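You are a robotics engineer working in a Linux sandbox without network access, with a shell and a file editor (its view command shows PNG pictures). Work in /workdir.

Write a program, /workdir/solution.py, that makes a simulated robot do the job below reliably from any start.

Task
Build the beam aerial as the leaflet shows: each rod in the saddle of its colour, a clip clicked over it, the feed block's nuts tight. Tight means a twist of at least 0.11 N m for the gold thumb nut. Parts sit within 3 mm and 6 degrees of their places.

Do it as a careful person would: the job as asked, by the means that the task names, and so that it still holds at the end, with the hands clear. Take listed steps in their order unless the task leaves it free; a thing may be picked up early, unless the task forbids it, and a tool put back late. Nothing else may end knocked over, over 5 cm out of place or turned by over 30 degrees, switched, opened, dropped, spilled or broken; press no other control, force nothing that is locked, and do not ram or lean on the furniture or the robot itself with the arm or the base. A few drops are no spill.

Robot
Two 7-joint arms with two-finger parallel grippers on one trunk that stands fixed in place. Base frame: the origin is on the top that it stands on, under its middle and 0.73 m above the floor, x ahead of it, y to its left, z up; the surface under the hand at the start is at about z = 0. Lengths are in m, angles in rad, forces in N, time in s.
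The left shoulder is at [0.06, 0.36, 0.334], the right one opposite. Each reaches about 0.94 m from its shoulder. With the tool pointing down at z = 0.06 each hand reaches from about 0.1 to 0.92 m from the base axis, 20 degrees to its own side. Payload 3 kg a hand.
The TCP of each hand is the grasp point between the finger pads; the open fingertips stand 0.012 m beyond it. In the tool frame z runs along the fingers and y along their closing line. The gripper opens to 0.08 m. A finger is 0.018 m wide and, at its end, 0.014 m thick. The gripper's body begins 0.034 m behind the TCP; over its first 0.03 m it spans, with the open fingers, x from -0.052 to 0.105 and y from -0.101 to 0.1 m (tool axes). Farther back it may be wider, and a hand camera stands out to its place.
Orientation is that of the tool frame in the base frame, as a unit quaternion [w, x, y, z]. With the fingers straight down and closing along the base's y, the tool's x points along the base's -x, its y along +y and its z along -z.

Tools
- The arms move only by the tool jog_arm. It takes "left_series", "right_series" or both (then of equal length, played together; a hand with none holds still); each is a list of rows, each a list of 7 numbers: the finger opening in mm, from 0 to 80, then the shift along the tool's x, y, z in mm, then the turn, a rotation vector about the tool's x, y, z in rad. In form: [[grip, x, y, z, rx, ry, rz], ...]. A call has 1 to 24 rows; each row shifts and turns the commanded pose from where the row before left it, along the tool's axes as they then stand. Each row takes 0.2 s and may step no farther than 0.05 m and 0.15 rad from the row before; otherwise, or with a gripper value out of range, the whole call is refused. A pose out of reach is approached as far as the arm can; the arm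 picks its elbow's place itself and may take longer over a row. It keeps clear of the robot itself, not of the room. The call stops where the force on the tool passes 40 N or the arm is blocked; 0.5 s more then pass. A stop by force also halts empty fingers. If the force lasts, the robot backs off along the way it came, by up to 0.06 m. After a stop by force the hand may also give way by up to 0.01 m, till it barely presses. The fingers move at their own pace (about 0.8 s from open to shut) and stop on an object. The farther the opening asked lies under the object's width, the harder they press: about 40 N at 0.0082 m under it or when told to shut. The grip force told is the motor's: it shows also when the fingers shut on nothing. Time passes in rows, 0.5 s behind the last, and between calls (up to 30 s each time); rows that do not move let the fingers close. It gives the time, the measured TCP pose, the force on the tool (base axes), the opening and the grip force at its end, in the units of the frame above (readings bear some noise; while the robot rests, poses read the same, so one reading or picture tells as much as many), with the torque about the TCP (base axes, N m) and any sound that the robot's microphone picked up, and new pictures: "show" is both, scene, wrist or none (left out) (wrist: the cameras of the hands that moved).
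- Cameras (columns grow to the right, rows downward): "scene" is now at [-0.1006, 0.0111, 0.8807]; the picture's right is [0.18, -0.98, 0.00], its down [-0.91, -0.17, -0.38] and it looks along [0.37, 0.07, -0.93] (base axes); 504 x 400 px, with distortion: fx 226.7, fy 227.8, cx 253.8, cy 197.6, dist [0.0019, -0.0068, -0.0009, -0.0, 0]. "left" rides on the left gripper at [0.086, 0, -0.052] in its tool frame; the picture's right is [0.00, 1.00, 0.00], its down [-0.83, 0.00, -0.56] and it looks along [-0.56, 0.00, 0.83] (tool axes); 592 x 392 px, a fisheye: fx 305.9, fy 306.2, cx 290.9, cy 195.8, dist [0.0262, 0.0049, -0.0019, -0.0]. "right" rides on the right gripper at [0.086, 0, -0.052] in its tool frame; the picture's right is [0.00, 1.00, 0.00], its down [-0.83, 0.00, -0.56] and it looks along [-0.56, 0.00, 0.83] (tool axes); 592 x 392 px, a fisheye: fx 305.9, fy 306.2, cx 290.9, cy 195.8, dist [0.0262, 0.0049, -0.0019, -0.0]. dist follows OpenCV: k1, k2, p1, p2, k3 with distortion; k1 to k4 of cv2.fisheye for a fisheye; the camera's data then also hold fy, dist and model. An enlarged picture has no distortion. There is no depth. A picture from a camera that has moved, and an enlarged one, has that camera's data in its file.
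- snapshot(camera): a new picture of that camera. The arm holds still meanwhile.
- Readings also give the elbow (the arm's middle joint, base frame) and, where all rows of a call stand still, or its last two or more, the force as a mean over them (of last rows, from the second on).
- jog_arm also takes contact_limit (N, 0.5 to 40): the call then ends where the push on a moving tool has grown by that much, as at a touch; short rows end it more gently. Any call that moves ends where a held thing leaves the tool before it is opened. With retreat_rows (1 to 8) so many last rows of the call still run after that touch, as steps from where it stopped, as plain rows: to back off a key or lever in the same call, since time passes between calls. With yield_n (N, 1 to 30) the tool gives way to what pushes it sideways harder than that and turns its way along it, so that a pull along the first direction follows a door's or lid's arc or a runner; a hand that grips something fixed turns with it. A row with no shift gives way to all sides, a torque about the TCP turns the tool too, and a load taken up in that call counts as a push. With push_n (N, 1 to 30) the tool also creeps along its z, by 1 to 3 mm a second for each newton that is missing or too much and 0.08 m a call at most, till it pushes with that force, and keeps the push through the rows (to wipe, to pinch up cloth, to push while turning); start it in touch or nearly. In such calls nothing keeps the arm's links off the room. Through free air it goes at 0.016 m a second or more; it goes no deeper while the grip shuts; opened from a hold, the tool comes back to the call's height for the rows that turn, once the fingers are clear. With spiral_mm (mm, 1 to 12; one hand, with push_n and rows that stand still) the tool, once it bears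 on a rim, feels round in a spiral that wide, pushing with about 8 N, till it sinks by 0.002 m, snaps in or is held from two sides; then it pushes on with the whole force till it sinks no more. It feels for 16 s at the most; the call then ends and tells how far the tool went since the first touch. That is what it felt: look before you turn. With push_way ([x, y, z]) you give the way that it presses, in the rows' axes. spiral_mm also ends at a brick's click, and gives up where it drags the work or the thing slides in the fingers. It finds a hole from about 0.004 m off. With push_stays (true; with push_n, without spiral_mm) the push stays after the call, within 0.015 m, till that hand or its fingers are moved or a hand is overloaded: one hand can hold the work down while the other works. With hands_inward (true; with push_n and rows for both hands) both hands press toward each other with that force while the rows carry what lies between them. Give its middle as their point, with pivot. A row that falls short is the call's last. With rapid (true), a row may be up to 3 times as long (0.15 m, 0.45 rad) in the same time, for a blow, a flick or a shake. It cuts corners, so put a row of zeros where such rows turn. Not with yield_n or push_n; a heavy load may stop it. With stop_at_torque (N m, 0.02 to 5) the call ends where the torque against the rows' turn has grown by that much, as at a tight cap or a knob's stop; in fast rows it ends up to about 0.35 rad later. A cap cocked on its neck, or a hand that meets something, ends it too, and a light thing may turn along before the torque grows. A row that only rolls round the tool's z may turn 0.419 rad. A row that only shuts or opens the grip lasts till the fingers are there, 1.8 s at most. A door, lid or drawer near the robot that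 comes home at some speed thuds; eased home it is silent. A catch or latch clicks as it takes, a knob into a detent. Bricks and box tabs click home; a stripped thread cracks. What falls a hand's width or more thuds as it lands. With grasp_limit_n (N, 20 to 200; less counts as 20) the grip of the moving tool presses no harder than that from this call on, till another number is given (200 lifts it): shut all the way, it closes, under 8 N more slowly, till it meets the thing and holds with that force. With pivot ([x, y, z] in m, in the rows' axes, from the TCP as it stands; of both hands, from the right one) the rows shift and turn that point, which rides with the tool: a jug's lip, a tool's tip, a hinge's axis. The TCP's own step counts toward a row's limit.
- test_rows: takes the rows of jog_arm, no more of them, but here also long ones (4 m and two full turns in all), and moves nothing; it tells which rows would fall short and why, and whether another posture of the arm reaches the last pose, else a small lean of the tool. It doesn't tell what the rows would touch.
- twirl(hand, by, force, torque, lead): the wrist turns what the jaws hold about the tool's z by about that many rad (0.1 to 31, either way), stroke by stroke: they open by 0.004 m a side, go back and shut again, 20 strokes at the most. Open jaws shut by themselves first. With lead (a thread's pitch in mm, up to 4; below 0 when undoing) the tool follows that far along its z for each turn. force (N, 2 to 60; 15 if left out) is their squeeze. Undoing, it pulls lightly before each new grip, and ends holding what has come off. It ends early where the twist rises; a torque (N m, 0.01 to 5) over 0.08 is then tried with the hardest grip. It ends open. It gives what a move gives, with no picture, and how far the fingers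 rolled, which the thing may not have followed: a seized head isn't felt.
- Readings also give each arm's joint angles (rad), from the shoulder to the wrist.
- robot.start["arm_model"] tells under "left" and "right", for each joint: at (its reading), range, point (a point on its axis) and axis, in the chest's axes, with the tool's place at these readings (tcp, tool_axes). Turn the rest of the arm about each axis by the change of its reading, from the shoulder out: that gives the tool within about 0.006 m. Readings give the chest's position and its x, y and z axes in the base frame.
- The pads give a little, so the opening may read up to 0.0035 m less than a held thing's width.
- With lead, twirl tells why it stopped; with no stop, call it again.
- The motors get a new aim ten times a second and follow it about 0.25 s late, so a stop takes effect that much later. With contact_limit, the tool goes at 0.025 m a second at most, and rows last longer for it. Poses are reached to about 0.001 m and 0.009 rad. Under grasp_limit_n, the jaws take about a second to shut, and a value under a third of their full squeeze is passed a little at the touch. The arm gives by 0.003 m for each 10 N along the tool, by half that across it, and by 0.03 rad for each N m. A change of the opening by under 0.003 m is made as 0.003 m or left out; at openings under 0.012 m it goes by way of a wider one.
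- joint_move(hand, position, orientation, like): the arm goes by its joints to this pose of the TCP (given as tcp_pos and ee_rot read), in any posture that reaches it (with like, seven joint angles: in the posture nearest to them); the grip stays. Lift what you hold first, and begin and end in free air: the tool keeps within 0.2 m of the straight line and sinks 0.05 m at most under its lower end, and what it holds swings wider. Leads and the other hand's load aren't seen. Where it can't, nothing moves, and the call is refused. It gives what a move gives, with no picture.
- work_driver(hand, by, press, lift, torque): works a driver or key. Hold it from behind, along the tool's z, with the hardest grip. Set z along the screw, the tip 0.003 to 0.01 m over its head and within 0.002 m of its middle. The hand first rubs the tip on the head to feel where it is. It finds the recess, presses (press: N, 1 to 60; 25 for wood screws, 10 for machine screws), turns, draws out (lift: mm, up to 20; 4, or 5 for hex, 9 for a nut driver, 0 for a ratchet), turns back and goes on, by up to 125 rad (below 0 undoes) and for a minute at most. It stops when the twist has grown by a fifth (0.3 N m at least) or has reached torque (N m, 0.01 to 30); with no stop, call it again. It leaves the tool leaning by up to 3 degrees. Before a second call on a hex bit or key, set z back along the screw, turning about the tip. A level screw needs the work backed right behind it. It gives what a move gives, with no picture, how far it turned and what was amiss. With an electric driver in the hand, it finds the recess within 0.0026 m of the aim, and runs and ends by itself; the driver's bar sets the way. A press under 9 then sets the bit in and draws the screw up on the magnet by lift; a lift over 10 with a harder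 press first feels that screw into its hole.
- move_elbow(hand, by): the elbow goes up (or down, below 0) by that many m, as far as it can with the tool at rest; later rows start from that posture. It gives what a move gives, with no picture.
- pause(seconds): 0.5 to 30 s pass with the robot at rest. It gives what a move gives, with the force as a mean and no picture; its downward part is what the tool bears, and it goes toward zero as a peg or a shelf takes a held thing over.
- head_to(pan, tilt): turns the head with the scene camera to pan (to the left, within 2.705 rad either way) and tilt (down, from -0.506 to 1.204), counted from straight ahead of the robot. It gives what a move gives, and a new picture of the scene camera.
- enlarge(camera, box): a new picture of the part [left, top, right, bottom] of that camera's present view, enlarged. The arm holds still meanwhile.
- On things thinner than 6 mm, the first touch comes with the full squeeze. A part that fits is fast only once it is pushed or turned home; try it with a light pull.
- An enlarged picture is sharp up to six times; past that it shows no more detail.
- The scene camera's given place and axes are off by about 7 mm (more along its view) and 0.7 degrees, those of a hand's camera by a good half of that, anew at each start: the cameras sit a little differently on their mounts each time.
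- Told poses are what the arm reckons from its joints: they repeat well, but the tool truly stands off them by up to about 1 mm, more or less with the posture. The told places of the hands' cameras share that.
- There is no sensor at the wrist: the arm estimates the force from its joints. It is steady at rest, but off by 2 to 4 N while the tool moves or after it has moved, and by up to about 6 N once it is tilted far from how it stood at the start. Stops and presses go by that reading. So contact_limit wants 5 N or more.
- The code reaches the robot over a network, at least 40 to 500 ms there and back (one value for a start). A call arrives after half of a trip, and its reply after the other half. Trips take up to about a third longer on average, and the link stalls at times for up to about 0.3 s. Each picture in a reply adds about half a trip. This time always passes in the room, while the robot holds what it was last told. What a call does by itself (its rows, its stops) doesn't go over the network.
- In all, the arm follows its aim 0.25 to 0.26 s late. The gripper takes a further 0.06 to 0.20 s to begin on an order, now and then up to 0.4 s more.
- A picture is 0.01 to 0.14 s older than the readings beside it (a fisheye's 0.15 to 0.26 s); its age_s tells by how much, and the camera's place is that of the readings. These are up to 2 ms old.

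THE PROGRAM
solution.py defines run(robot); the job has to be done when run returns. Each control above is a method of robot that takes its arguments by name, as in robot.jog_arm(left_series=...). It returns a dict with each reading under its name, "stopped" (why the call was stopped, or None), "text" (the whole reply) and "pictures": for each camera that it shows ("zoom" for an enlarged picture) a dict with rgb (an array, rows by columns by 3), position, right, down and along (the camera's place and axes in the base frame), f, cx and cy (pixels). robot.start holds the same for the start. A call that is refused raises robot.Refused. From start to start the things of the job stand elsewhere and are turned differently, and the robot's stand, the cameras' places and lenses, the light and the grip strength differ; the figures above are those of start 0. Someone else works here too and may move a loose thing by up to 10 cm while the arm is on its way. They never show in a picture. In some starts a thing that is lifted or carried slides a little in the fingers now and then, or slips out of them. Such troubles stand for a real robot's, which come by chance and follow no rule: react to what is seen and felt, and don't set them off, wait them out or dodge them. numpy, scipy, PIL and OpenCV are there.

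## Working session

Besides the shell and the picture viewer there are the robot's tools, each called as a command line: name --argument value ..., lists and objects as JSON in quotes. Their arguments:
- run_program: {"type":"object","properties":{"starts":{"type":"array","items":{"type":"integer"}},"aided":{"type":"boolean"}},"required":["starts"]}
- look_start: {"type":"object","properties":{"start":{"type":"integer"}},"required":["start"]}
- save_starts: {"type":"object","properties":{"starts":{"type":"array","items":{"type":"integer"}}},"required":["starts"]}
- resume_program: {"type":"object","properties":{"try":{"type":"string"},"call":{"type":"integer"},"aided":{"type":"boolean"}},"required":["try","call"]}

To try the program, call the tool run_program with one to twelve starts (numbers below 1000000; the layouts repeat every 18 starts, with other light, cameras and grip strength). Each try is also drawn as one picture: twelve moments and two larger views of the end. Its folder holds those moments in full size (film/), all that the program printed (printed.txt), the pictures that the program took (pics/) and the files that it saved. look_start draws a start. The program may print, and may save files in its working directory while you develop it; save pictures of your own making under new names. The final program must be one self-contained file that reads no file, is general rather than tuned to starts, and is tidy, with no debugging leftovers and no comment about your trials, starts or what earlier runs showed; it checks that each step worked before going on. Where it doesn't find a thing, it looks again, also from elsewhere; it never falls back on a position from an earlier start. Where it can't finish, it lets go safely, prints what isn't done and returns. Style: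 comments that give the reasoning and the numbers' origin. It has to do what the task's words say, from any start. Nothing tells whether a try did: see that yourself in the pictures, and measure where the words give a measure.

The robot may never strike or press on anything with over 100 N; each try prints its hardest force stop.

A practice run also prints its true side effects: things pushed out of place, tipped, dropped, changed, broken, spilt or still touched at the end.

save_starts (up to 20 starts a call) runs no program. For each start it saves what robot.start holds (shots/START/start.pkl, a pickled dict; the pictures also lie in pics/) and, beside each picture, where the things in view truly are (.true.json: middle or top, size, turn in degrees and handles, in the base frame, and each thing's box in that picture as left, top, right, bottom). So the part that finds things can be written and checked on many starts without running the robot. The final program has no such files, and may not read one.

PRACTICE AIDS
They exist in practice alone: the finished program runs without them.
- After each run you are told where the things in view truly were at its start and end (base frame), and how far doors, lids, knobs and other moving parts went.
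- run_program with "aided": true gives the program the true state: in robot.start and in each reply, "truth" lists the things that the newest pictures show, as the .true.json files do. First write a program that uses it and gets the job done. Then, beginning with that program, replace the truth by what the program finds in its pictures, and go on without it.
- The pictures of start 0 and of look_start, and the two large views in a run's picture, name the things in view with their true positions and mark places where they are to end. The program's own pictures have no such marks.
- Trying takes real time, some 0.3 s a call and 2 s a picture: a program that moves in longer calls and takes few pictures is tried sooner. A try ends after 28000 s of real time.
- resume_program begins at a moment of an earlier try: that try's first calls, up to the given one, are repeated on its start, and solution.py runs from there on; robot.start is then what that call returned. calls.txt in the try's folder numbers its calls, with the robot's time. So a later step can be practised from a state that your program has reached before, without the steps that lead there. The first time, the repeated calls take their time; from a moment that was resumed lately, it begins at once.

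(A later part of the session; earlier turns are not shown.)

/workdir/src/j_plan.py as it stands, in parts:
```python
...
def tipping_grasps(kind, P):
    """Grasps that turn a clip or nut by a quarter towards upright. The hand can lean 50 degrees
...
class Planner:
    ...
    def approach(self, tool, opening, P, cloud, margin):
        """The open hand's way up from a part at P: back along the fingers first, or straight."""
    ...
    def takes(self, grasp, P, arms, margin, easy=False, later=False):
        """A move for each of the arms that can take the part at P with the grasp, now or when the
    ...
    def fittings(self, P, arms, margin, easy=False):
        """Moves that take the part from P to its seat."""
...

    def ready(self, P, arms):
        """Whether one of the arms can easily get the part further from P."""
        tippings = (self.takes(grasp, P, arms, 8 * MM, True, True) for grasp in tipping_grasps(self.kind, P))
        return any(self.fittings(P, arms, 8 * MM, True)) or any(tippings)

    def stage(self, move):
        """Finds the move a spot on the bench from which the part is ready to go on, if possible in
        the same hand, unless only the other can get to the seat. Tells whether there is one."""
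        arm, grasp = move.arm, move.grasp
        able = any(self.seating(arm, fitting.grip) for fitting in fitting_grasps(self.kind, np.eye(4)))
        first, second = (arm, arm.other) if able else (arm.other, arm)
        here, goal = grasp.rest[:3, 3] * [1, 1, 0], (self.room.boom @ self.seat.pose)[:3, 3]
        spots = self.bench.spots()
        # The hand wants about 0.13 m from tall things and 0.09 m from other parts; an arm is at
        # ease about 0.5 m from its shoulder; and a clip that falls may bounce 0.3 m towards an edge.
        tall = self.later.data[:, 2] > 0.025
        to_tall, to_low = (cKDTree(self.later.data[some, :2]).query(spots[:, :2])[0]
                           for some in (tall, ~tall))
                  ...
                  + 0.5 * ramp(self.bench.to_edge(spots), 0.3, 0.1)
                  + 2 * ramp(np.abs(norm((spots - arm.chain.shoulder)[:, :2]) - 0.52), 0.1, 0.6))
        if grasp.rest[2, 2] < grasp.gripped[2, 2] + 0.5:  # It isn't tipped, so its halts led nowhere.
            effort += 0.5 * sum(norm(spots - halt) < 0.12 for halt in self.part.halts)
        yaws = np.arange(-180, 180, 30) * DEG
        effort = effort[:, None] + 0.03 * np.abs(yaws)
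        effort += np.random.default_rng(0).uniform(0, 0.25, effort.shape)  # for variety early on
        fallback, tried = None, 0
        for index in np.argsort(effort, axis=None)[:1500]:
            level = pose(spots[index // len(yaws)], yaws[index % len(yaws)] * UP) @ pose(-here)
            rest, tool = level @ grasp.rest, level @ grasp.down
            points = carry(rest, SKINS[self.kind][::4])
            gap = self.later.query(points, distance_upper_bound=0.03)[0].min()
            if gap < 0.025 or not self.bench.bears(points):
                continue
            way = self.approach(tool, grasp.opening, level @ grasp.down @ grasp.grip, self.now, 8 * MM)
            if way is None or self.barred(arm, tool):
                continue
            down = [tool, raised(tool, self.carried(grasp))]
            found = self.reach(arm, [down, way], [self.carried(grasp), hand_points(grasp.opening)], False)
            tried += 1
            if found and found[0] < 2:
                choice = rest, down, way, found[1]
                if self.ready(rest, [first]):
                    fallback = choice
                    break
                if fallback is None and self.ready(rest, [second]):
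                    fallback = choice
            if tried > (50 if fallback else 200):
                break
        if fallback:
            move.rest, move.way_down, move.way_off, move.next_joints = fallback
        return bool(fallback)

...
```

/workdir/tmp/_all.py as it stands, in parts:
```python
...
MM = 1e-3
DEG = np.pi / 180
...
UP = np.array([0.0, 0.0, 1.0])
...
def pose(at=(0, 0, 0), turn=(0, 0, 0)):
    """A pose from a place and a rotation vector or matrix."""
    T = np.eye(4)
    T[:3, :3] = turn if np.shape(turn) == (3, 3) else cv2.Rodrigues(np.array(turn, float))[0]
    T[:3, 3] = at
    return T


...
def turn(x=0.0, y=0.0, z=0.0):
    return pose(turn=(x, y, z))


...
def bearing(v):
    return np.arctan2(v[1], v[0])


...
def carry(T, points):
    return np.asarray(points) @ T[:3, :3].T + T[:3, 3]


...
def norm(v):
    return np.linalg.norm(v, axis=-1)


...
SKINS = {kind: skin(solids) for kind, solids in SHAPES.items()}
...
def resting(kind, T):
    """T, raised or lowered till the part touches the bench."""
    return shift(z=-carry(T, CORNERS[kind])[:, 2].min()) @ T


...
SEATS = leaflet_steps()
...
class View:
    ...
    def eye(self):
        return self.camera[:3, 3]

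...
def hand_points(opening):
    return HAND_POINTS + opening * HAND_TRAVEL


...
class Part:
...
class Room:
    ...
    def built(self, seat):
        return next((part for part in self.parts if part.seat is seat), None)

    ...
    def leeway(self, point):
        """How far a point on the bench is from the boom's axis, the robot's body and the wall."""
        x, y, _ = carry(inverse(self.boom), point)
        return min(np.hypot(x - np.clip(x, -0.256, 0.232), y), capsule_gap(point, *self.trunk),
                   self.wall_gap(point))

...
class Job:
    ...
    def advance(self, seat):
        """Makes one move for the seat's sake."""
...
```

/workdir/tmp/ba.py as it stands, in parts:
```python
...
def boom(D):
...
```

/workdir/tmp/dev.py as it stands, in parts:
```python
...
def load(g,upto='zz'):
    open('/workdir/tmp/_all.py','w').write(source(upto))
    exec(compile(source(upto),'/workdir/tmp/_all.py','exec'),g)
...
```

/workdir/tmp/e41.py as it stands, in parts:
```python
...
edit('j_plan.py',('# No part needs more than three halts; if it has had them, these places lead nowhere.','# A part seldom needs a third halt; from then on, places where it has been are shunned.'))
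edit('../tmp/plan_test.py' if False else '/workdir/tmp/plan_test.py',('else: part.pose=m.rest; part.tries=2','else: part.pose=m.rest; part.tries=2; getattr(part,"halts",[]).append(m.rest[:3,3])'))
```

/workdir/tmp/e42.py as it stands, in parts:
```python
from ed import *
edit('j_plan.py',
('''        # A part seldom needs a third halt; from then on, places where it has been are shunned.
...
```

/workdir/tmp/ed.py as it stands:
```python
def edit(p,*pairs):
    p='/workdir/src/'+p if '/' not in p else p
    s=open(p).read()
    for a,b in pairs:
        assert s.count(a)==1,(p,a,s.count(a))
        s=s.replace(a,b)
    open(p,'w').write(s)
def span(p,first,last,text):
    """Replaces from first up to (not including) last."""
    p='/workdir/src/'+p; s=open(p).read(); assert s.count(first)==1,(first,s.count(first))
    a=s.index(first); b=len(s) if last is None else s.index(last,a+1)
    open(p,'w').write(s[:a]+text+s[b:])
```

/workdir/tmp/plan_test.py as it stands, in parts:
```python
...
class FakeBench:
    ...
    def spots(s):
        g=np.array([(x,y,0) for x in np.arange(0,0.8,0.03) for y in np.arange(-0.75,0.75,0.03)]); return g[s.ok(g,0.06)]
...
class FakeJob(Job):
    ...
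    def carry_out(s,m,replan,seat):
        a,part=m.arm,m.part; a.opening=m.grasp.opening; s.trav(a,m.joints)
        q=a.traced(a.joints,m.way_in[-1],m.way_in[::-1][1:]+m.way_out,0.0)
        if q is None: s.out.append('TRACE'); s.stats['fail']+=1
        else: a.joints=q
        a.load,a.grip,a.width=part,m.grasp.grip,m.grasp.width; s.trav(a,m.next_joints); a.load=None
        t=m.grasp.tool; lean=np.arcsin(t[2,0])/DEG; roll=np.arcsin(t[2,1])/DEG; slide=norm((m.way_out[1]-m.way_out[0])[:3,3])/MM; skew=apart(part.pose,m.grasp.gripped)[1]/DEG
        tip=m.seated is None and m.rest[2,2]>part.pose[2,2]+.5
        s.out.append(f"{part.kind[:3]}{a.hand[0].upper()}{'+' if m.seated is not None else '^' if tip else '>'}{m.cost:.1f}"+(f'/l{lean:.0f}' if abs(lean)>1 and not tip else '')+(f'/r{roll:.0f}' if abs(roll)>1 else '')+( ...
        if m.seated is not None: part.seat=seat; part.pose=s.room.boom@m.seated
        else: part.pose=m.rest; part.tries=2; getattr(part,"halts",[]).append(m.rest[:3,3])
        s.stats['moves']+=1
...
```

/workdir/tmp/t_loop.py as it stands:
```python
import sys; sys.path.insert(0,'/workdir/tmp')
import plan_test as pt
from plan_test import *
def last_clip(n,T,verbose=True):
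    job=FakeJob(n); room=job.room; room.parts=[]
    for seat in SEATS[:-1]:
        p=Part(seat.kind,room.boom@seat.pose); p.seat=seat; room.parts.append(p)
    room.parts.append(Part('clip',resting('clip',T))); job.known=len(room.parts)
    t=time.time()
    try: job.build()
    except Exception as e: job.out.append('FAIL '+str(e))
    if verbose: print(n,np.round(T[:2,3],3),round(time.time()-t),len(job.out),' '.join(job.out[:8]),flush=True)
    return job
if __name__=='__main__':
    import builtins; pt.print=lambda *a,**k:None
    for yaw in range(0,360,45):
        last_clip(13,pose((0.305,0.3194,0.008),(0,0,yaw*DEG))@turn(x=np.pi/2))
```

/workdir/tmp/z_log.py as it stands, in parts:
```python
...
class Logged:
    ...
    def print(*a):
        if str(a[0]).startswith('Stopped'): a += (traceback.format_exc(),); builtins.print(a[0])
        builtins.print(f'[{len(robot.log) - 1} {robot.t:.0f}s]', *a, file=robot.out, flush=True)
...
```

```bash
cd /workdir/tmp; cat > t_mc.py <<'EOF'
import sys; sys.path.insert(0,'/workdir/tmp')
import plan_test as pt
from plan_test import *
import builtins
say=builtins.print; builtins.print=lambda *a,**k:None
def case(seed):
    rng=np.random.default_rng(seed); n=seed%18
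    job=FakeJob(n); room=job.room; room.parts=[]
    k=len(SEATS)-1-rng.integers(0,6)
    for seat in SEATS[:k]:
        p=Part(seat.kind,room.boom@seat.pose); p.seat=seat; room.parts.append(p)
    cloud=room.cloud()
    while True:
        at=room.boom[:3,3]+np.r_[rng.uniform(-0.45,0.45,2),0]
        T=resting('clip',pose(at,(0,0,rng.uniform(0,7)))@[np.eye(4),turn(x=np.pi/2),turn(x=np.pi/2),turn(y=np.pi/2),turn(x=np.pi)][rng.integers(5)])
        if job.sight.bench.ok(at[None],0.03).all() and cloud.query(carry(T,SKINS['clip']))[0].min()>0.003: break
    part=Part('clip',T); room.parts.append(part); job.known=len(room.parts); t=time.time(); path=[]
    job.rake_out=lambda p:False
    try:
        while not room.built(SEATS[k]) and len(job.out)<10:
            job.advance(SEATS[k]); path.append(np.round(part.pose[:2,3],2))
    except Exception as e: job.out.append('FAIL '+str(e))
    ok=bool(room.built(SEATS[k]))
    say(seed,n,SEATS[k].name.split()[3],'OK' if ok else 'BAD',np.round(T[:2,3],2),round(T[2,2]),'lee %.2f'%room.leeway(T[:3,3]),round(time.time()-t),len(job.out),' '.join(job.out),*(path if not ok or len(path)>4 else []),flush=True)
if __name__=='__main__':
    a=list(map(int,sys.argv[2:])); 
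    for s in (range(*a) if sys.argv[1]=='r' else a): case(s)
EOF
export OMP_NUM_THREADS=1 OPENBLAS_NUM_THREADS=1; (timeout 560 python t_mc.py r 0 400 2 > o_mc0.txt 2>&1 &); timeout 560 python t_mc.py r 1 400 2 > o_mc1.txt 2>&1; cat o_mc0.txt o_mc1.txt | wc -l; cat o_mc0.txt o_mc1.txt | grep -E "BAD|NOROUTE|TRACE|\] \[.*\] \[" | cut -c1-220
```

```text
400
0 0 red BAD [ 0.17 -0.4 ] 0 lee 0.04 4 1 FAIL neither hand can get at the part
14 14 purple OK [0.25 0.09] -1 lee 0.13 2 5 cliR>0.5/l-15/r5 cliR^0.1 cliR^0.4 TRACE cliR+0.8/l-14
16 16 yellow OK [ 0.26 -0.46] 0 lee 0.15 2 4 TRACE cliR>1.7/l18 cliR^1.0 cliR+0.4
32 14 red BAD [ 0.44 -0.2 ] 1 lee 0.07 5 1 FAIL neither hand can get at the part
34 16 purple BAD [ 0.66 -0.32] 1 lee 0.06 5 1 FAIL neither hand can get at the part
36 0 green OK [0.29 0.36] 1 lee 0.13 1 2 TRACE cliL+2.7/l14
46 10 yellow BAD [0.39 0.18] 0 lee 0.01 4 1 FAIL neither hand can get at the part
52 16 red BAD [ 0.39 -0.07] 0 lee 0.07 6 1 FAIL neither hand can get at the part
58 4 yellow BAD [ 0.72 -0.22] 0 lee 0.05 5 1 FAIL neither hand can get at the part
74 2 blue BAD [0.4  0.07] -1 lee 0.02 4 1 FAIL neither hand can get at the part
86 14 red BAD [0.09 0.01] 0 lee 0.03 5 1 FAIL neither hand can get at the part
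96 6 orange BAD [0.36 0.12] 0 lee 0.03 4 1 FAIL neither hand can get at the part
112 4 blue BAD [0.69 0.28] 1 lee 0.09 5 1 FAIL neither hand can get at the part
120 12 blue BAD [0.4  0.01] -1 lee 0.07 6 1 FAIL neither hand can get at the part
128 2 orange BAD [ 0.35 -0.15] 0 lee 0.02 5 1 FAIL neither hand can get at the part
134 8 orange BAD [ 0.38 -0.1 ] -1 lee 0.00 5 1 FAIL neither hand can get at the part
148 4 purple BAD [0.42 0.22] 0 lee 0.04 5 1 FAIL neither hand can get at the part
160 16 purple OK [ 0.41 -0.22] 0 lee 0.08 2 4 cliR>0.9/l34/k12/s25 cliR^0.4 TRACE cliR+1.6/l-14
172 10 green BAD [ 0.35 -0.16] 0 lee 0.02 4 1 FAIL neither hand can get at the part
194 14 red BAD [ 0.71 -0.31] -1 lee 0.04 5 1 FAIL neither hand can get at the part
210 12 blue BAD [0.67 0.29] -1 lee 0.04 5 1 FAIL neither hand can get at the part
222 6 green BAD [ 0.38 -0.06] 0 lee 0.05 6 1 FAIL neither hand can get at the part
228 12 yellow BAD [ 0.28 -0.04] 0 lee 0.04 5 1 FAIL neither hand can get at the part
234 0 green BAD [ 0.33 -0.19] -1 lee 0.04 4 1 FAIL neither hand can get at the part
244 10 red BAD [ 0.33 -0.19] 1 lee 0.05 4 1 FAIL neither hand can get at the part
254 2 blue BAD [0.4  0.13] 0 lee 0.02 4 1 FAIL neither hand can get at the part
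256 4 green OK [ 0.06 -0.13] 0 lee 0.09 2 4 TRACE cliL>1.7/r5 cliL^0.8 cliL+0.3
264 12 purple BAD [ 0.31 -0.18] 0 lee 0.02 4 1 FAIL neither hand can get at the part
276 6 yellow OK [ 0.01 -0.21] 0 lee 0.05 5 4 TRACE cliL>2.1/l-15/r-9/k12 cliL^0.7 cliL+0.3
284 14 blue OK [ 0.25 -0.01] 0 lee 0.13 1 4 TRACE cliR>1.0/l-15 cliR^0.3 cliR+0.7/l14
294 6 purple BAD [0.36 0.08] 0 lee 0.03 8 1 FAIL neither hand can get at the part
296 8 purple BAD [ 0.38 -0.34] 0 lee 0.00 5 1 FAIL neither hand can get at the part
300 12 purple BAD [ 0.38 -0.15] 0 lee 0.05 7 1 FAIL neither hand can get at the part
316 10 purple BAD [0.03 0.23] 0 lee 0.03 4 1 FAIL neither hand can get at the part
322 16 purple BAD [ 0.31 -0.29] 0 lee 0.02 3 1 FAIL neither hand can get at the part
330 6 yellow BAD [ 0.65 -0.31] 0 lee 0.03 5 1 FAIL neither hand can get at the part
348 6 blue OK [ 0.45 -0.13] 0 lee 0.12 2 4 cliR>0.6/r-9 cliR^0.5 TRACE cliR+0.8/l-14
350 8 green BAD [ 0.33 -0.11] -1 lee 0.05 6 1 FAIL neither hand can get at the part
358 16 orange BAD [ 0.37 -0.16] 0 lee 0.04 6 1 FAIL neither hand can get at the part
360 0 red OK [ 0.34 -0.21] 1 lee 0.04 5 3 TRACE cliR>2.8/l48/r-5/s25 cliR+0.2
388 10 green BAD [0.7  0.22] 1 lee 0.08 6 1 FAIL neither hand can get at the part
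390 12 yellow OK [0.05 0.11] 1 lee 0.07 1 2 TRACE cliR+2.6/l-14
394 16 blue BAD [0.29 0.13] 0 lee 0.03 3 1 FAIL neither hand can get at the part
398 2 red BAD [ 0.35 -0.13] -1 lee 0.03 4 1 FAIL neither hand can get at the part
11 11 purple BAD [ 0.38 -0.1 ] 1 lee 0.00 5 1 FAIL neither hand can get at the part
29 11 red BAD [ 0.39 -0.17] 1 lee 0.01 5 1 FAIL neither hand can get at the part
45 9 red BAD [0.4  0.25] 0 lee 0.03 3 1 FAIL neither hand can get at the part
55 1 red BAD [ 0.66 -0.25] -1 lee 0.06 6 1 FAIL neither hand can get at the part
65 11 blue BAD [ 0.4 -0.3] 1 lee 0.02 5 1 FAIL neither hand can get at the part
67 13 orange OK [0.01 0.1 ] 0 lee 0.05 14 6 TRACE cliR>3.6/l-15/r-13 cliR>0.3/l-15 cliR>-0.2/l-15 cliL^1.3 cliL+0.3 [0.12 0.12] [0.21 0.24] [0.3  0.33] [0.48 0.45] [0.39 0.14]
71 17 red BAD [0.4  0.14] 0 lee 0.02 3 1 FAIL neither hand can get at the part
85 13 orange BAD [0.32 0.06] 1 lee 0.01 5 1 FAIL neither hand can get at the part
93 3 red BAD [ 0.42 -0.23] -1 lee 0.04 5 1 FAIL neither hand can get at the part
97 7 purple BAD [ 0.34 -0.13] 0 lee 0.03 6 1 FAIL neither hand can get at the part
99 9 red BAD [0.44 0.02] 0 lee 0.06 4 1 FAIL neither hand can get at the part
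105 15 blue OK [ 0.29 -0.46] 1 lee 0.10 0 2 TRACE cliR+2.3/l-14
107 17 purple BAD [ 0.36 -0.09] 0 lee 0.02 6 1 FAIL neither hand can get at the part
125 17 green BAD [ 0.37 -0.19] -1 lee 0.01 4 1 FAIL neither hand can get at the part
141 15 green BAD [ 0.41 -0.1 ] 1 lee 0.04 5 1 FAIL neither hand can get at the part
149 5 blue BAD [ 0.16 -0.34] 1 lee 0.03 5 1 FAIL neither hand can get at the part
151 7 orange BAD [0.28 0.04] 0 lee 0.04 4 1 FAIL neither hand can get at the part
173 11 orange BAD [ 0.39 -0.39] 1 lee 0.01 4 1 FAIL neither hand can get at the part
185 5 blue BAD [ 0.41 -0.22] 0 lee 0.03 4 1 FAIL neither hand can get at the part
193 13 yellow BAD [0.12 0.27] 0 lee 0.03 4 1 FAIL neither hand can get at the part
201 3 blue BAD [ 0.41 -0.2 ] -1 lee 0.03 5 1 FAIL neither hand can get at the part
207 9 purple OK [0.37 0.35] 0 lee 0.09 1 3 TRACE cliL^1.9 cliL+0.2
211 13 purple OK [ 0.23 -0.17] 0 lee 0.11 2 4 cliL>0.6/l18/k12 TRACE cliL^0.5 cliL+0.2
217 1 orange BAD [0.19 0.37] 0 lee 0.05 6 1 FAIL neither hand can get at the part
223 7 green BAD [0.32 0.01] -1 lee 0.05 6 1 FAIL neither hand can get at the part
229 13 yellow OK [ 0.45 -0.01] -1 lee 0.15 14 7 cliR>0.8/k12 cliR>0.2/l-15 cliR>-0.1/l-15 cliR>0.0 cliL^0.9 cliL^0.6 cliL+0.4 [0.12 0.15] [0.21 0.24] [0.12 0.15] [0.33 0.33] [0.48 0.45] [0.48 0.45] [0.34 0.09]
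251 17 purple BAD [ 0.73 -0.34] 0 lee 0.05 4 1 FAIL neither hand can get at the part
255 3 blue BAD [0.36 0.06] -1 lee 0.02 8 1 FAIL neither hand can get at the part
277 7 purple BAD [ 0.17 -0.21] 0 lee 0.12 5 1 FAIL neither hand can get at the part
283 13 purple OK [0.18 0.05] 0 lee 0.09 15 4 TRACE cliL>3.3/l18/r13/k12 cliL^0.4 cliL+0.3
291 3 purple BAD [0.36 0.03] 1 lee 0.01 4 1 FAIL neither hand can get at the part
301 13 blue BAD [ 0.07 -0.05] 0 lee 0.03 5 1 FAIL neither hand can get at the part
311 5 green BAD [0.44 0.04] 1 lee 0.06 7 1 FAIL neither hand can get at the part
329 5 orange BAD [ 0.17 -0.37] 0 lee 0.04 5 1 FAIL neither hand can get at the part
337 13 blue BAD [0.45 0.22] -1 lee 0.01 5 1 FAIL neither hand can get at the part
339 15 purple BAD [0.74 0.19] 0 lee 0.03 4 1 FAIL neither hand can get at the part
341 17 red BAD [ 0.37 -0.12] 0 lee 0.00 6 1 FAIL neither hand can get at the part
349 7 orange BAD [ 0.55 -0.22] 1 lee 0.06 5 1 FAIL neither hand can get at the part
389 11 blue BAD [ 0.41 -0.26] 1 lee 0.03 5 1 FAIL neither hand can get at the part
399 3 red BAD [ 0.42 -0.27] 0 lee 0.04 4 1 FAIL neither hand can get at the part
```

```bash
cd /workdir/tmp; python - <<'EOF'
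from ed import *
edit('/workdir/tmp/plan_test.py',("        if m.seated is not None: part.seat=seat;","        if m.sweep: m.sweep.target.pose=pose(m.sweep.end-m.sweep.target.pose[:3,3])@m.sweep.target.pose; s.out.append('rake'); part.seat=None\n        if m.seated is not None: part.seat=seat;"))
edit('/workdir/tmp/t_mc.py',("    job.rake_out=lambda p:False\n",""),("job.advance(SEATS[k]);","job.advance(next(s for s in SEATS if not room.built(s)));"))
EOF
export OMP_NUM_THREADS=1 OPENBLAS_NUM_THREADS=1; A=$(grep BAD o_mc0.txt | cut -d' ' -f1); B=$(grep BAD o_mc1.txt | cut -d' ' -f1); (timeout 570 python t_mc.py l $A > o_mc2.txt 2>&1 &); timeout 570 python t_mc.py l $B > o_mc3.txt 2>&1; sleep 5; cat o_mc2.txt o_mc3.txt | wc -l; cat o_mc2.txt o_mc3.txt | grep -E "BAD" | cut -c1-170
```

```text
68
34 16 purple BAD [ 0.66 -0.32] 1 lee 0.06 9 1 FAIL neither hand can get at the part
46 10 yellow BAD [0.39 0.18] 0 lee 0.01 26 1 FAIL neither hand can get at the part
58 4 yellow BAD [ 0.72 -0.22] 0 lee 0.05 23 1 FAIL neither hand can get at the part
74 2 blue BAD [0.4  0.07] -1 lee 0.02 16 1 FAIL neither hand can get at the part
96 6 orange BAD [0.36 0.12] 0 lee 0.03 23 1 FAIL neither hand can get at the part
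112 4 blue BAD [0.69 0.28] 1 lee 0.09 5 1 FAIL neither hand can get at the part
148 4 purple BAD [0.42 0.22] 0 lee 0.04 11 1 FAIL neither hand can get at the part
194 14 red BAD [ 0.71 -0.31] -1 lee 0.04 17 1 FAIL neither hand can get at the part
210 12 blue BAD [0.67 0.29] -1 lee 0.04 14 4 purL>0.9/l18 rake purL+0.5/l14 FAIL neither hand can get at the part [0.63 0.26] [0.63 0.26]
264 12 purple BAD [ 0.31 -0.18] 0 lee 0.02 8 1 FAIL neither hand can get at the part
294 6 purple BAD [0.36 0.08] 0 lee 0.03 12 1 FAIL neither hand can get at the part
223 7 green BAD [0.32 0.01] -1 lee 0.05 74 1 FAIL neither hand can get at the part
277 7 purple BAD [ 0.17 -0.21] 0 lee 0.12 5 1 FAIL neither hand can get at the part
291 3 purple BAD [0.36 0.03] 1 lee 0.01 7 1 FAIL neither hand can get at the part
337 13 blue BAD [0.45 0.22] -1 lee 0.01 15 1 FAIL neither hand can get at the part
```

```bash
cd /workdir/tmp; cat > t_mc2.py <<'EOF'
import sys; sys.path.insert(0,'/workdir/tmp')
import t_mc, plan_test as pt
from t_mc import *
o_stage=Planner.stage; depth=[0]
def stage(pl,mv):
    calls=[]; o=pl.reach; r=pl.ready; inr=[False]
    def reach(*a):
        f=o(*a)
        if len(a[1])==2 and not inr[0]: calls.append('-' if not f else 'c' if f[0]>=2 else 'o')
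        return f
    def ready(*a):
        inr[0]=True; f=r(*a); inr[0]=False; calls.append('R' if f else 'n'); return f
    pl.reach=reach; pl.ready=ready
    ok=o_stage(pl,mv); pl.reach=o; pl.ready=r
    say('  ',mv.arm.hand,round(mv.cost,2),mv.grasp.tool[:3,2],ok,''.join(calls)[:150])
    return ok
Planner.stage=stage
case(int(sys.argv[1]))
EOF
export OMP_NUM_THREADS=1 OPENBLAS_NUM_THREADS=1; python t_mc2.py 277 | cut -c1-220; python t_mc2.py 112| cut -c1-220; python t_mc2.py 229| cut -c1-220; python - <<'EOF'
import pickle,numpy as np
L=pickle.load(open('/workdir/tmp/layouts.pkl','rb'))
for n in range(18): b=L[n]['boom']; print(n,b[:2,3].round(2),np.degrees(np.arctan2(b[1,0],b[0,0])).round(),end=' | ')
EOF
```

```text
   left 0.29 [ 0.0707 -0.249  -0.9659] False onnonn-onn--onn-onn--onn-onn-------onnonnonn---onn--onn----onn----------onn--onn----onnonn---onn-onn---onn-onn-onn-----onn--onn----onn---onn--------on
   left 0.29 [ 0.0707 -0.249  -0.9659] False onnonn-onn--onn-onn--onn-onn-------onnonnonn---onn--onn----onn----------onn--onn----onnonn---onn-onn---onn-onn-onn-----onn--onn----onn---onn--------on
277 7 purple BAD [ 0.17 -0.21] 0 lee 0.12 4 1 FAIL neither hand can get at the part
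112 4 blue BAD [0.69 0.28] 1 lee 0.09 5 1 FAIL neither hand can get at the part
   right 0.85 [ 0. -0. -1.] True onnonnonnonnonn--onnonnonnonn-onnonnonnonnoR
   right 0.34 [-0.4674 -0.1776 -0.866 ] False -------------------------------------------------------------------onn----------------------------------onn--------------onn---------------onn--------
   right 0.21 [-0.2419 -0.0919 -0.9659] True --onn-onn-onn--onn--oR
   right 0.03 [-0.4936  0.0799 -0.866 ] False --------onn-------------------------onn---------------------------------------------------------------------------------------------------------------
   right -0.13 [-0.2555  0.0414 -0.9659] True onnonn---onn----oR
   right 0.08 [-0.4936  0.0799 -0.866 ] False ----------onn-----------------------------------onn------------------------------------------------------------------------------------onn------------
   right 0.04 [-0.  0. -1.] True -onn--------onnonnonn-onnonn-onn---onnonn---onn-onn--onR---on----on-on-onon-on-on-
   right 0.34 [ 0.0799  0.4936 -0.866 ] False ------------------------------------------------------onn-----------------------------------------------------------------------------onn-----onn-----
   left 0.89 [-0.1225 -0.7562 -0.6428] True oR
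   left 0.61 [ 0.272  -0.7161 -0.6428] True oR
229 13 yellow OK [ 0.45 -0.01] -1 lee 0.15 13 7 cliR>0.8/k12 cliR>0.2/l-15 cliR>-0.1/l-15 cliR>0.0 cliL^0.9 cliL^0.6 cliL+0.4 [0.12 0.15] [0.21 0.24] [0.12 0.15] [0.33 0.33] [0.48 0.45] [0.48 0.45] [0.34 0.09]
0 [0.38 0.01] -90.0 | 1 [0.33 0.01] -90.0 | 2 [ 0.38 -0.09] -91.0 | 3 [ 0.38 -0.19] -89.0 | 4 [0.38 0.01] -91.0 | 5 [ 0.38 -0.09] -90.0 | 6 [ 0.33 -0.04] -90.0 | 7 [ 0.4  -0.15] -45.0 | 8 [ 0.38 -0.14] -91.0 | 9 [0.38 0.01] -90.0 | 10 [ 0.38 -0.04] -90.0 | 11 [ 0.38 -0.19] -90.0 | 12 [ 0.33 -0.04] -90.0 | 13 [0.34 0.09] -135.0 | 14 [ 0.38 -0.09] -90.0 | 15 [ 0.38 -0.19] -90.0 | 16 [ 0.33 -0.09] -90.0 | 17 [ 0.38 -0.09] -90.0 | 
```

```bash
cd /workdir/tmp; cat > t_mc3.py <<'EOF'
import sys; sys.path.insert(0,'/workdir/tmp')
import t_mc, plan_test as pt
from t_mc import *
o_ready=Planner.ready; cnt=[0]
def ready(pl,P,arms):
    f=o_ready(pl,P,arms); cnt[0]+=1
    if cnt[0]<60 and cnt[0]%2:
        out=[]
        for g in tipping_grasps('clip',P):
            w=pl.approach(g.tool,g.opening,P,pl.later,8*MM)
            out.append((w is not None,[ (lambda r: r and round(r[0],1))(pl.reach(a,[w],[hand_points(g.opening)],False)) for a in pl.arms] if w else None))
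        say(P[:2,3].round(2),P[2,:3].round(),round(bearing(P[:3,2])/DEG),arms[0].hand,f,out)
    return f
Planner.ready=ready
case(int(sys.argv[1]))
EOF
export OMP_NUM_THREADS=1 OPENBLAS_NUM_THREADS=1; python t_mc3.py 277 | cut -c1-200
```

```text
[ 0.21 -0.21] [0. 1. 0.] -134 right False [(True, [None, None]), (True, [None, None])]
[ 0.18 -0.18] [0. 1. 0.] -74 right False [(True, [None, None]), (True, [None, None])]
[ 0.24 -0.24] [0. 1. 0.] -74 right False [(True, [None, None]), (True, [None, np.float64(1.8)])]
[ 0.15 -0.15] [0. 1. 0.] 106 right False [(False, None), (False, None)]
[ 0.12 -0.15] [0. 1. 0.] -104 right False [(True, [None, None]), (True, [None, None])]
[ 0.24 -0.24] [0. 1. 0.] -104 right False [(True, [None, None]), (True, [None, None])]
[ 0.18 -0.18] [0. 1. 0.] -104 right False [(True, [None, None]), (True, [None, None])]
[ 0.15 -0.18] [0. 1. 0.] -74 right False [(True, [None, None]), (True, [None, None])]
[ 0.18 -0.21] [0. 1. 0.] -134 right False [(True, [None, None]), (True, [None, None])]
[ 0.21 -0.24] [0. 1. 0.] -104 right False [(True, [None, None]), (True, [None, None])]
[ 0.21 -0.21] [0. 1. 0.] -164 right False [(True, [None, None]), (True, [None, None])]
[ 0.15 -0.18] [0. 1. 0.] -164 right False [(True, [None, None]), (True, [None, None])]
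[ 0.21 -0.18] [0. 1. 0.] 16 right False [(False, None), (False, None)]
[ 0.12 -0.15] [0. 1. 0.] 166 right False [(True, [None, None]), (True, [None, None])]
[ 0.12 -0.15] [0. 1. 0.] -134 right False [(True, [None, None]), (True, [None, None])]
[ 0.18 -0.15] [0. 1. 0.] 46 right False [(False, None), (False, None)]
[ 0.18 -0.15] [0. 1. 0.] 106 right False [(False, None), (False, None)]
[ 0.21 -0.24] [0. 1. 0.] -164 right False [(True, [None, None]), (True, [None, None])]
[ 0.15 -0.15] [0. 1. 0.] -134 right False [(True, [None, None]), (True, [None, None])]
[ 0.24 -0.27] [0. 1. 0.] -104 right False [(True, [None, None]), (True, [None, None])]
[ 0.15 -0.18] [0. 1. 0.] -44 right False [(True, [None, None]), (True, [None, None])]
[ 0.15 -0.12] [0. 1. 0.] -134 right False [(True, [None, None]), (True, [None, None])]
[ 0.21 -0.18] [0. 1. 0.] 136 right False [(False, None), (False, None)]
[ 0.18 -0.21] [0. 1. 0.] -104 right False [(True, [None, None]), (True, [None, None])]
[ 0.18 -0.21] [0. 1. 0.] -74 right False [(True, [None, None]), (True, [None, None])]
[ 0.3 -0.3] [0. 1. 0.] -134 right False [(True, [None, None]), (True, [None, None])]
[ 0.12 -0.18] [0. 1. 0.] -74 right False [(True, [None, None]), (True, [None, None])]
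[ 0.18 -0.12] [0. 1. 0.] 46 right False [(False, None), (False, None)]
[ 0.21 -0.18] [0. 1. 0.] -134 right False [(True, [None, None]), (True, [None, None])]
[ 0.27 -0.3 ] [0. 1. 0.] -164 right False [(True, [None, None]), (True, [None, None])]
277 7 purple BAD [ 0.17 -0.21] 0 lee 0.12 5 1 FAIL neither hand can get at the part
```

```bash
cd /workdir/tmp; cp o_mc0.txt o_mcA0.txt; cp o_mc1.txt o_mcA1.txt; cat > e43.py <<'EOF'
from ed import *
edit('j_plan.py',
('''        for index in np.argsort(effort, axis=None)[:1500]:
            level = pose(spots[index // len(yaws)], yaws[index % len(yaws)] * UP) @ pose(-here)
''','''        for _ in range(min(effort.size, 1500)):
            spot, yaw = np.unravel_index(effort.argmin(), effort.shape)
            effort[spot, yaw] = np.inf
            level = pose(spots[spot], yaws[yaw] * UP) @ pose(-here)
'''),
('''            tried += 1
''','''            tried += 1
            effort[norm(spots - spots[spot]) < 0.1] += 0.02  # The search drifts out of a cramped corner.
'''))
EOF
python e43.py; export OMP_NUM_THREADS=1 OPENBLAS_NUM_THREADS=1; timeout 500 python t_loop.py 2>&1 | cut -c1-200;  python t_mc.py l 277 229 67 | cut -c1-200; (timeout 400 python plan_test.py 0 1 2 3 4 5 6 7 8 2>&1 | grep -E "^[0-9]+ \{" > o_p0.txt &); timeout 400 python plan_test.py 9 10 11 12 13 14 15 16 17 2>&1 | grep -E "^[0-9]+ \{" > o_p1.txt; sleep 20; cat o_p0.txt o_p1.txt | cut -c1-200
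```

```text
13 [0.305 0.319] 30 4 cliR>0.3/l-15 cliR>0.0 cliR>-0.0 FAIL stuck
13 [0.305 0.319] 22 4 cliR>0.3/l18 cliR>0.1 cliR>-0.3 FAIL stuck
13 [0.305 0.319] 26 4 cliR>0.4/l-15 cliR>0.0 cliR>-0.0 FAIL stuck
13 [0.305 0.319] 4 3 cliR>0.6/l-28 cliL^0.8 cliL+0.3
13 [0.305 0.319] 5 3 cliR>0.3/l-15 cliL^0.8 cliL+0.3
13 [0.305 0.319] 3 3 cliR>0.3/l18 cliL^0.9 cliL+0.3
13 [0.305 0.319] 26 4 cliR>1.9 cliR>0.1 cliR>0.1 FAIL stuck
13 [0.305 0.319] 4 2 cliR^0.5 cliR+1.3/l-14
277 7 purple OK [ 0.17 -0.21] 0 lee 0.12 3 3 cliL>0.3/l-15 cliR^0.9 cliR+0.3
229 13 yellow OK [ 0.45 -0.01] -1 lee 0.15 5 4 cliR>0.8/k12 cliR^0.3 cliL^0.7 cliL+0.3
67 13 orange BAD [0.01 0.1 ] 0 lee 0.05 36 6 TRACE cliR>3.6/l-15/r-13 cliR>0.3/l-15 cliR>-0.2/l-15 cliR>0.0 FAIL neither hand can get at the part [0.12 0.12] [0.21 0.24] [0.12 0.15] [0.12 0.15]
9 {'moves': 30, 'vias': 18, 'fail': 0, 'travel': 258, 'high': 179, 'edge': 155, 'len': 1025, 'cpu': 19} 
10 {'moves': 29, 'vias': 14, 'fail': 0, 'travel': 243, 'high': 200, 'edge': 206, 'len': 875, 'cpu': 23} 
11 {'moves': 29, 'vias': 15, 'fail': 0, 'travel': 227, 'high': 279, 'edge': 146, 'len': 1069, 'cpu': 28} 
12 {'moves': 30, 'vias': 20, 'fail': 1, 'travel': 261, 'high': 228, 'edge': 120, 'len': 1146, 'cpu': 24} TRACE
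13 {'moves': 30, 'vias': 14, 'fail': 2, 'travel': 233, 'high': 192, 'edge': 193, 'len': 995, 'cpu': 30} NOROUTE TRACE
14 {'moves': 30, 'vias': 17, 'fail': 0, 'travel': 247, 'high': 180, 'edge': 187, 'len': 1028, 'cpu': 21} 
15 {'moves': 29, 'vias': 16, 'fail': 1, 'travel': 225, 'high': 225, 'edge': 111, 'len': 917, 'cpu': 26} TRACE
16 {'moves': 30, 'vias': 21, 'fail': 0, 'travel': 282, 'high': 243, 'edge': 117, 'len': 1124, 'cpu': 33} 
17 {'moves': 29, 'vias': 14, 'fail': 2, 'travel': 233, 'high': 190, 'edge': 153, 'len': 979, 'cpu': 33} TRACE TRACE
```

```bash
cd /workdir/tmp; cat o_p0.txt | cut -c1-200; cat > e44.py <<'EOF'
from ed import *
span('j_plan.py','    def ready(self, P, arms):','        arm, grasp = move.arm, move.grasp\n        able','''    def ready(self, P, arm):
        """Whether the arm can easily get the part further from P."""
        tippings = (move for grasp in tipping_grasps(self.kind, P)
                    for move in self.takes(grasp, P, [arm], 8 * MM, True, True))
        return any(self.fittings(P, [arm], 8 * MM, True)) or any(self.stage(move, 12) for move in tippings)

    def stage(self, move, tries=200):
        """Finds the move a spot on the bench from which the part is ready to go on, if possible in
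        the same hand, unless only the other can get to the seat. Tells whether there is one."""
''')
edit('j_plan.py',('self.ready(rest, [first])','self.ready(rest, first)'),('self.ready(rest, [second])','self.ready(rest, second)'),
('if tried > (50 if fallback else 200):','if tried > (tries / 4 if fallback else tries):'))
EOF
python e44.py; export OMP_NUM_THREADS=1 OPENBLAS_NUM_THREADS=1; timeout 500 python t_loop.py 2>&1 | cut -c1-200;  python t_mc.py l 277 229 67 | cut -c1-200
```

```text
13 [0.305 0.319] 8 3 cliR>0.3/l-15 cliL^0.9 cliL+0.3
13 [0.305 0.319] 6 3 cliR>0.3/l18 cliR^0.7 cliR+1.4/l-14
13 [0.305 0.319] 6 3 cliR>0.4/l-15 cliL^1.1 cliL+0.2
13 [0.305 0.319] 4 3 cliR>0.6/l-28 cliL^0.8 cliL+0.3
13 [0.305 0.319] 5 3 cliR>0.3/l-15 cliL^0.8 cliL+0.3
13 [0.305 0.319] 3 3 cliR>0.3/l18 cliL^0.9 cliL+0.3
13 [0.305 0.319] 24 1 FAIL stuck
13 [0.305 0.319] 4 2 cliR^0.5 cliR+1.3/l-14
277 7 purple OK [ 0.17 -0.21] 0 lee 0.12 3 3 cliL>0.3/l-15 cliR^0.9 cliR+0.3
229 13 yellow OK [ 0.45 -0.01] -1 lee 0.15 6 4 cliL>0.9/k12 cliL^0.4 cliL^0.7 cliL+0.2
67 13 orange OK [0.01 0.1 ] 0 lee 0.05 22 7 TRACE purR>1.6 rake purR+0.8/l14 cliR>1.9/l18/r9/k24 cliL^1.1 cliL+0.3 [0.   0.15] [0.   0.15] [0.27 0.27] [0.48 0.45] [0.39 0.14]
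```

```bash
cd /workdir/tmp; cat mk.sh; cat z_log.py | head -60; export OMP_NUM_THREADS=1 OPENBLAS_NUM_THREADS=1; cp -r ../src src_mc; (SRC=/workdir/tmp/src_mc nohup python t_mc.py r 0 400 2 > o_mc0.txt 2>&1 &); (SRC=/workdir/tmp/src_mc nohup python t_mc.py r 1 400 2 > o_mc1.txt 2>&1 &); ./mk.sh z_log.py || (cd ..; tmp/mk.sh tmp/z_log.py); grep -c recentre ../solution.py
```

```text
#!/bin/sh
# usage: mk.sh extra files...  -> solution.py
cd /workdir; cat src/*.py "$@" > solution.py; python3 -c "import ast;ast.parse(open('solution.py').read())" && wc -l solution.py


import pickle, sys, time, traceback
np.set_printoptions(precision=4, suppress=True, linewidth=200)
class Logged:
    def __init__(s, robot):
        s._r, s.start, s.Refused, s.log, s.t = robot, robot.start, robot.Refused, [], 0
        s.out = open('out.txt', 'w'); s.cpu = time.process_time()
        s.log.append(('start', {}, s._strip(robot.start)))
    def _strip(s, r):
        r = dict(r)
        if 'pictures' in r: r['pictures'] = {c: {k: v for k, v in p.items() if k != 'rgb'} for c, p in r['pictures'].items()}
        return r
    def save(s): pickle.dump(s.log, open('log.pkl', 'wb')); s.out.flush()
    def __getattr__(s, name):
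        def call(**kw):
            cpu = time.process_time() - s.cpu
            try: r = getattr(s._r, name)(**kw)
            except s.Refused as e:
                s.log.append((name, kw, 'REFUSED ' + str(e))); print('   REFUSED', name, str(e)[:150]); raise
            s.t = r.get('t', s.t); s.log.append((name, kw, dict(s._strip(r), cpu=cpu))); s.cpu = time.process_time()
            if len(s.log) % 50 == 0: s.save()
            extra = [l for l in r['text'].split('\n') if not l.startswith(('left', 'right', 't:', 'chest', 'head', 'stops so far'))]
            if extra and name != 'enlarge': print('   .', name, ' | '.join(extra)[:260])
            return r
        return call
_run = run
def run(robot):
    global print
    robot = Logged(robot)
    import builtins
    def print(*a):
        if str(a[0]).startswith('Stopped'): a += (traceback.format_exc(),); builtins.print(a[0])
        builtins.print(f'[{len(robot.log) - 1} {robot.t:.0f}s]', *a, file=robot.out, flush=True)
    try: _run(robot)
    except Exception:
        print(traceback.format_exc()); builtins.print(traceback.format_exc()[-300:])
    finally:
        import resource; print('memory MB', resource.getrusage(0).ru_maxrss >> 10); robot.save()
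2732 solution.py
1
cat: z_log.py: No such file or directory
```

```bash
cd /workdir; tmp/mk.sh tmp/z_log.py; sleep 420; cd tmp; cat o_mc0.txt o_mc1.txt | wc -l; cat o_mc0.txt o_mc1.txt | grep -E "BAD|NOROUTE|\] \[.*\] \[" | grep -v "OK.*rake" | cut -c1-190
```

```text
2771 solution.py
229
34 16 purple BAD [ 0.66 -0.32] 1 lee 0.06 7 1 FAIL neither hand can get at the part
46 10 yellow BAD [0.39 0.18] 0 lee 0.01 22 1 FAIL neither hand can get at the part
58 4 yellow BAD [ 0.72 -0.22] 0 lee 0.05 19 1 FAIL neither hand can get at the part
74 2 blue BAD [0.4  0.07] -1 lee 0.02 13 1 FAIL neither hand can get at the part
96 6 orange BAD [0.36 0.12] 0 lee 0.03 21 1 FAIL neither hand can get at the part
112 4 blue BAD [0.69 0.28] 1 lee 0.09 5 1 FAIL neither hand can get at the part
148 4 purple BAD [0.42 0.22] 0 lee 0.04 11 1 FAIL neither hand can get at the part
194 14 red BAD [ 0.71 -0.31] -1 lee 0.04 17 1 FAIL neither hand can get at the part
210 12 blue BAD [0.67 0.29] -1 lee 0.04 14 4 purL>0.9/l18 rake purL+0.2 FAIL neither hand can get at the part [0.63 0.26] [0.63 0.26]
```

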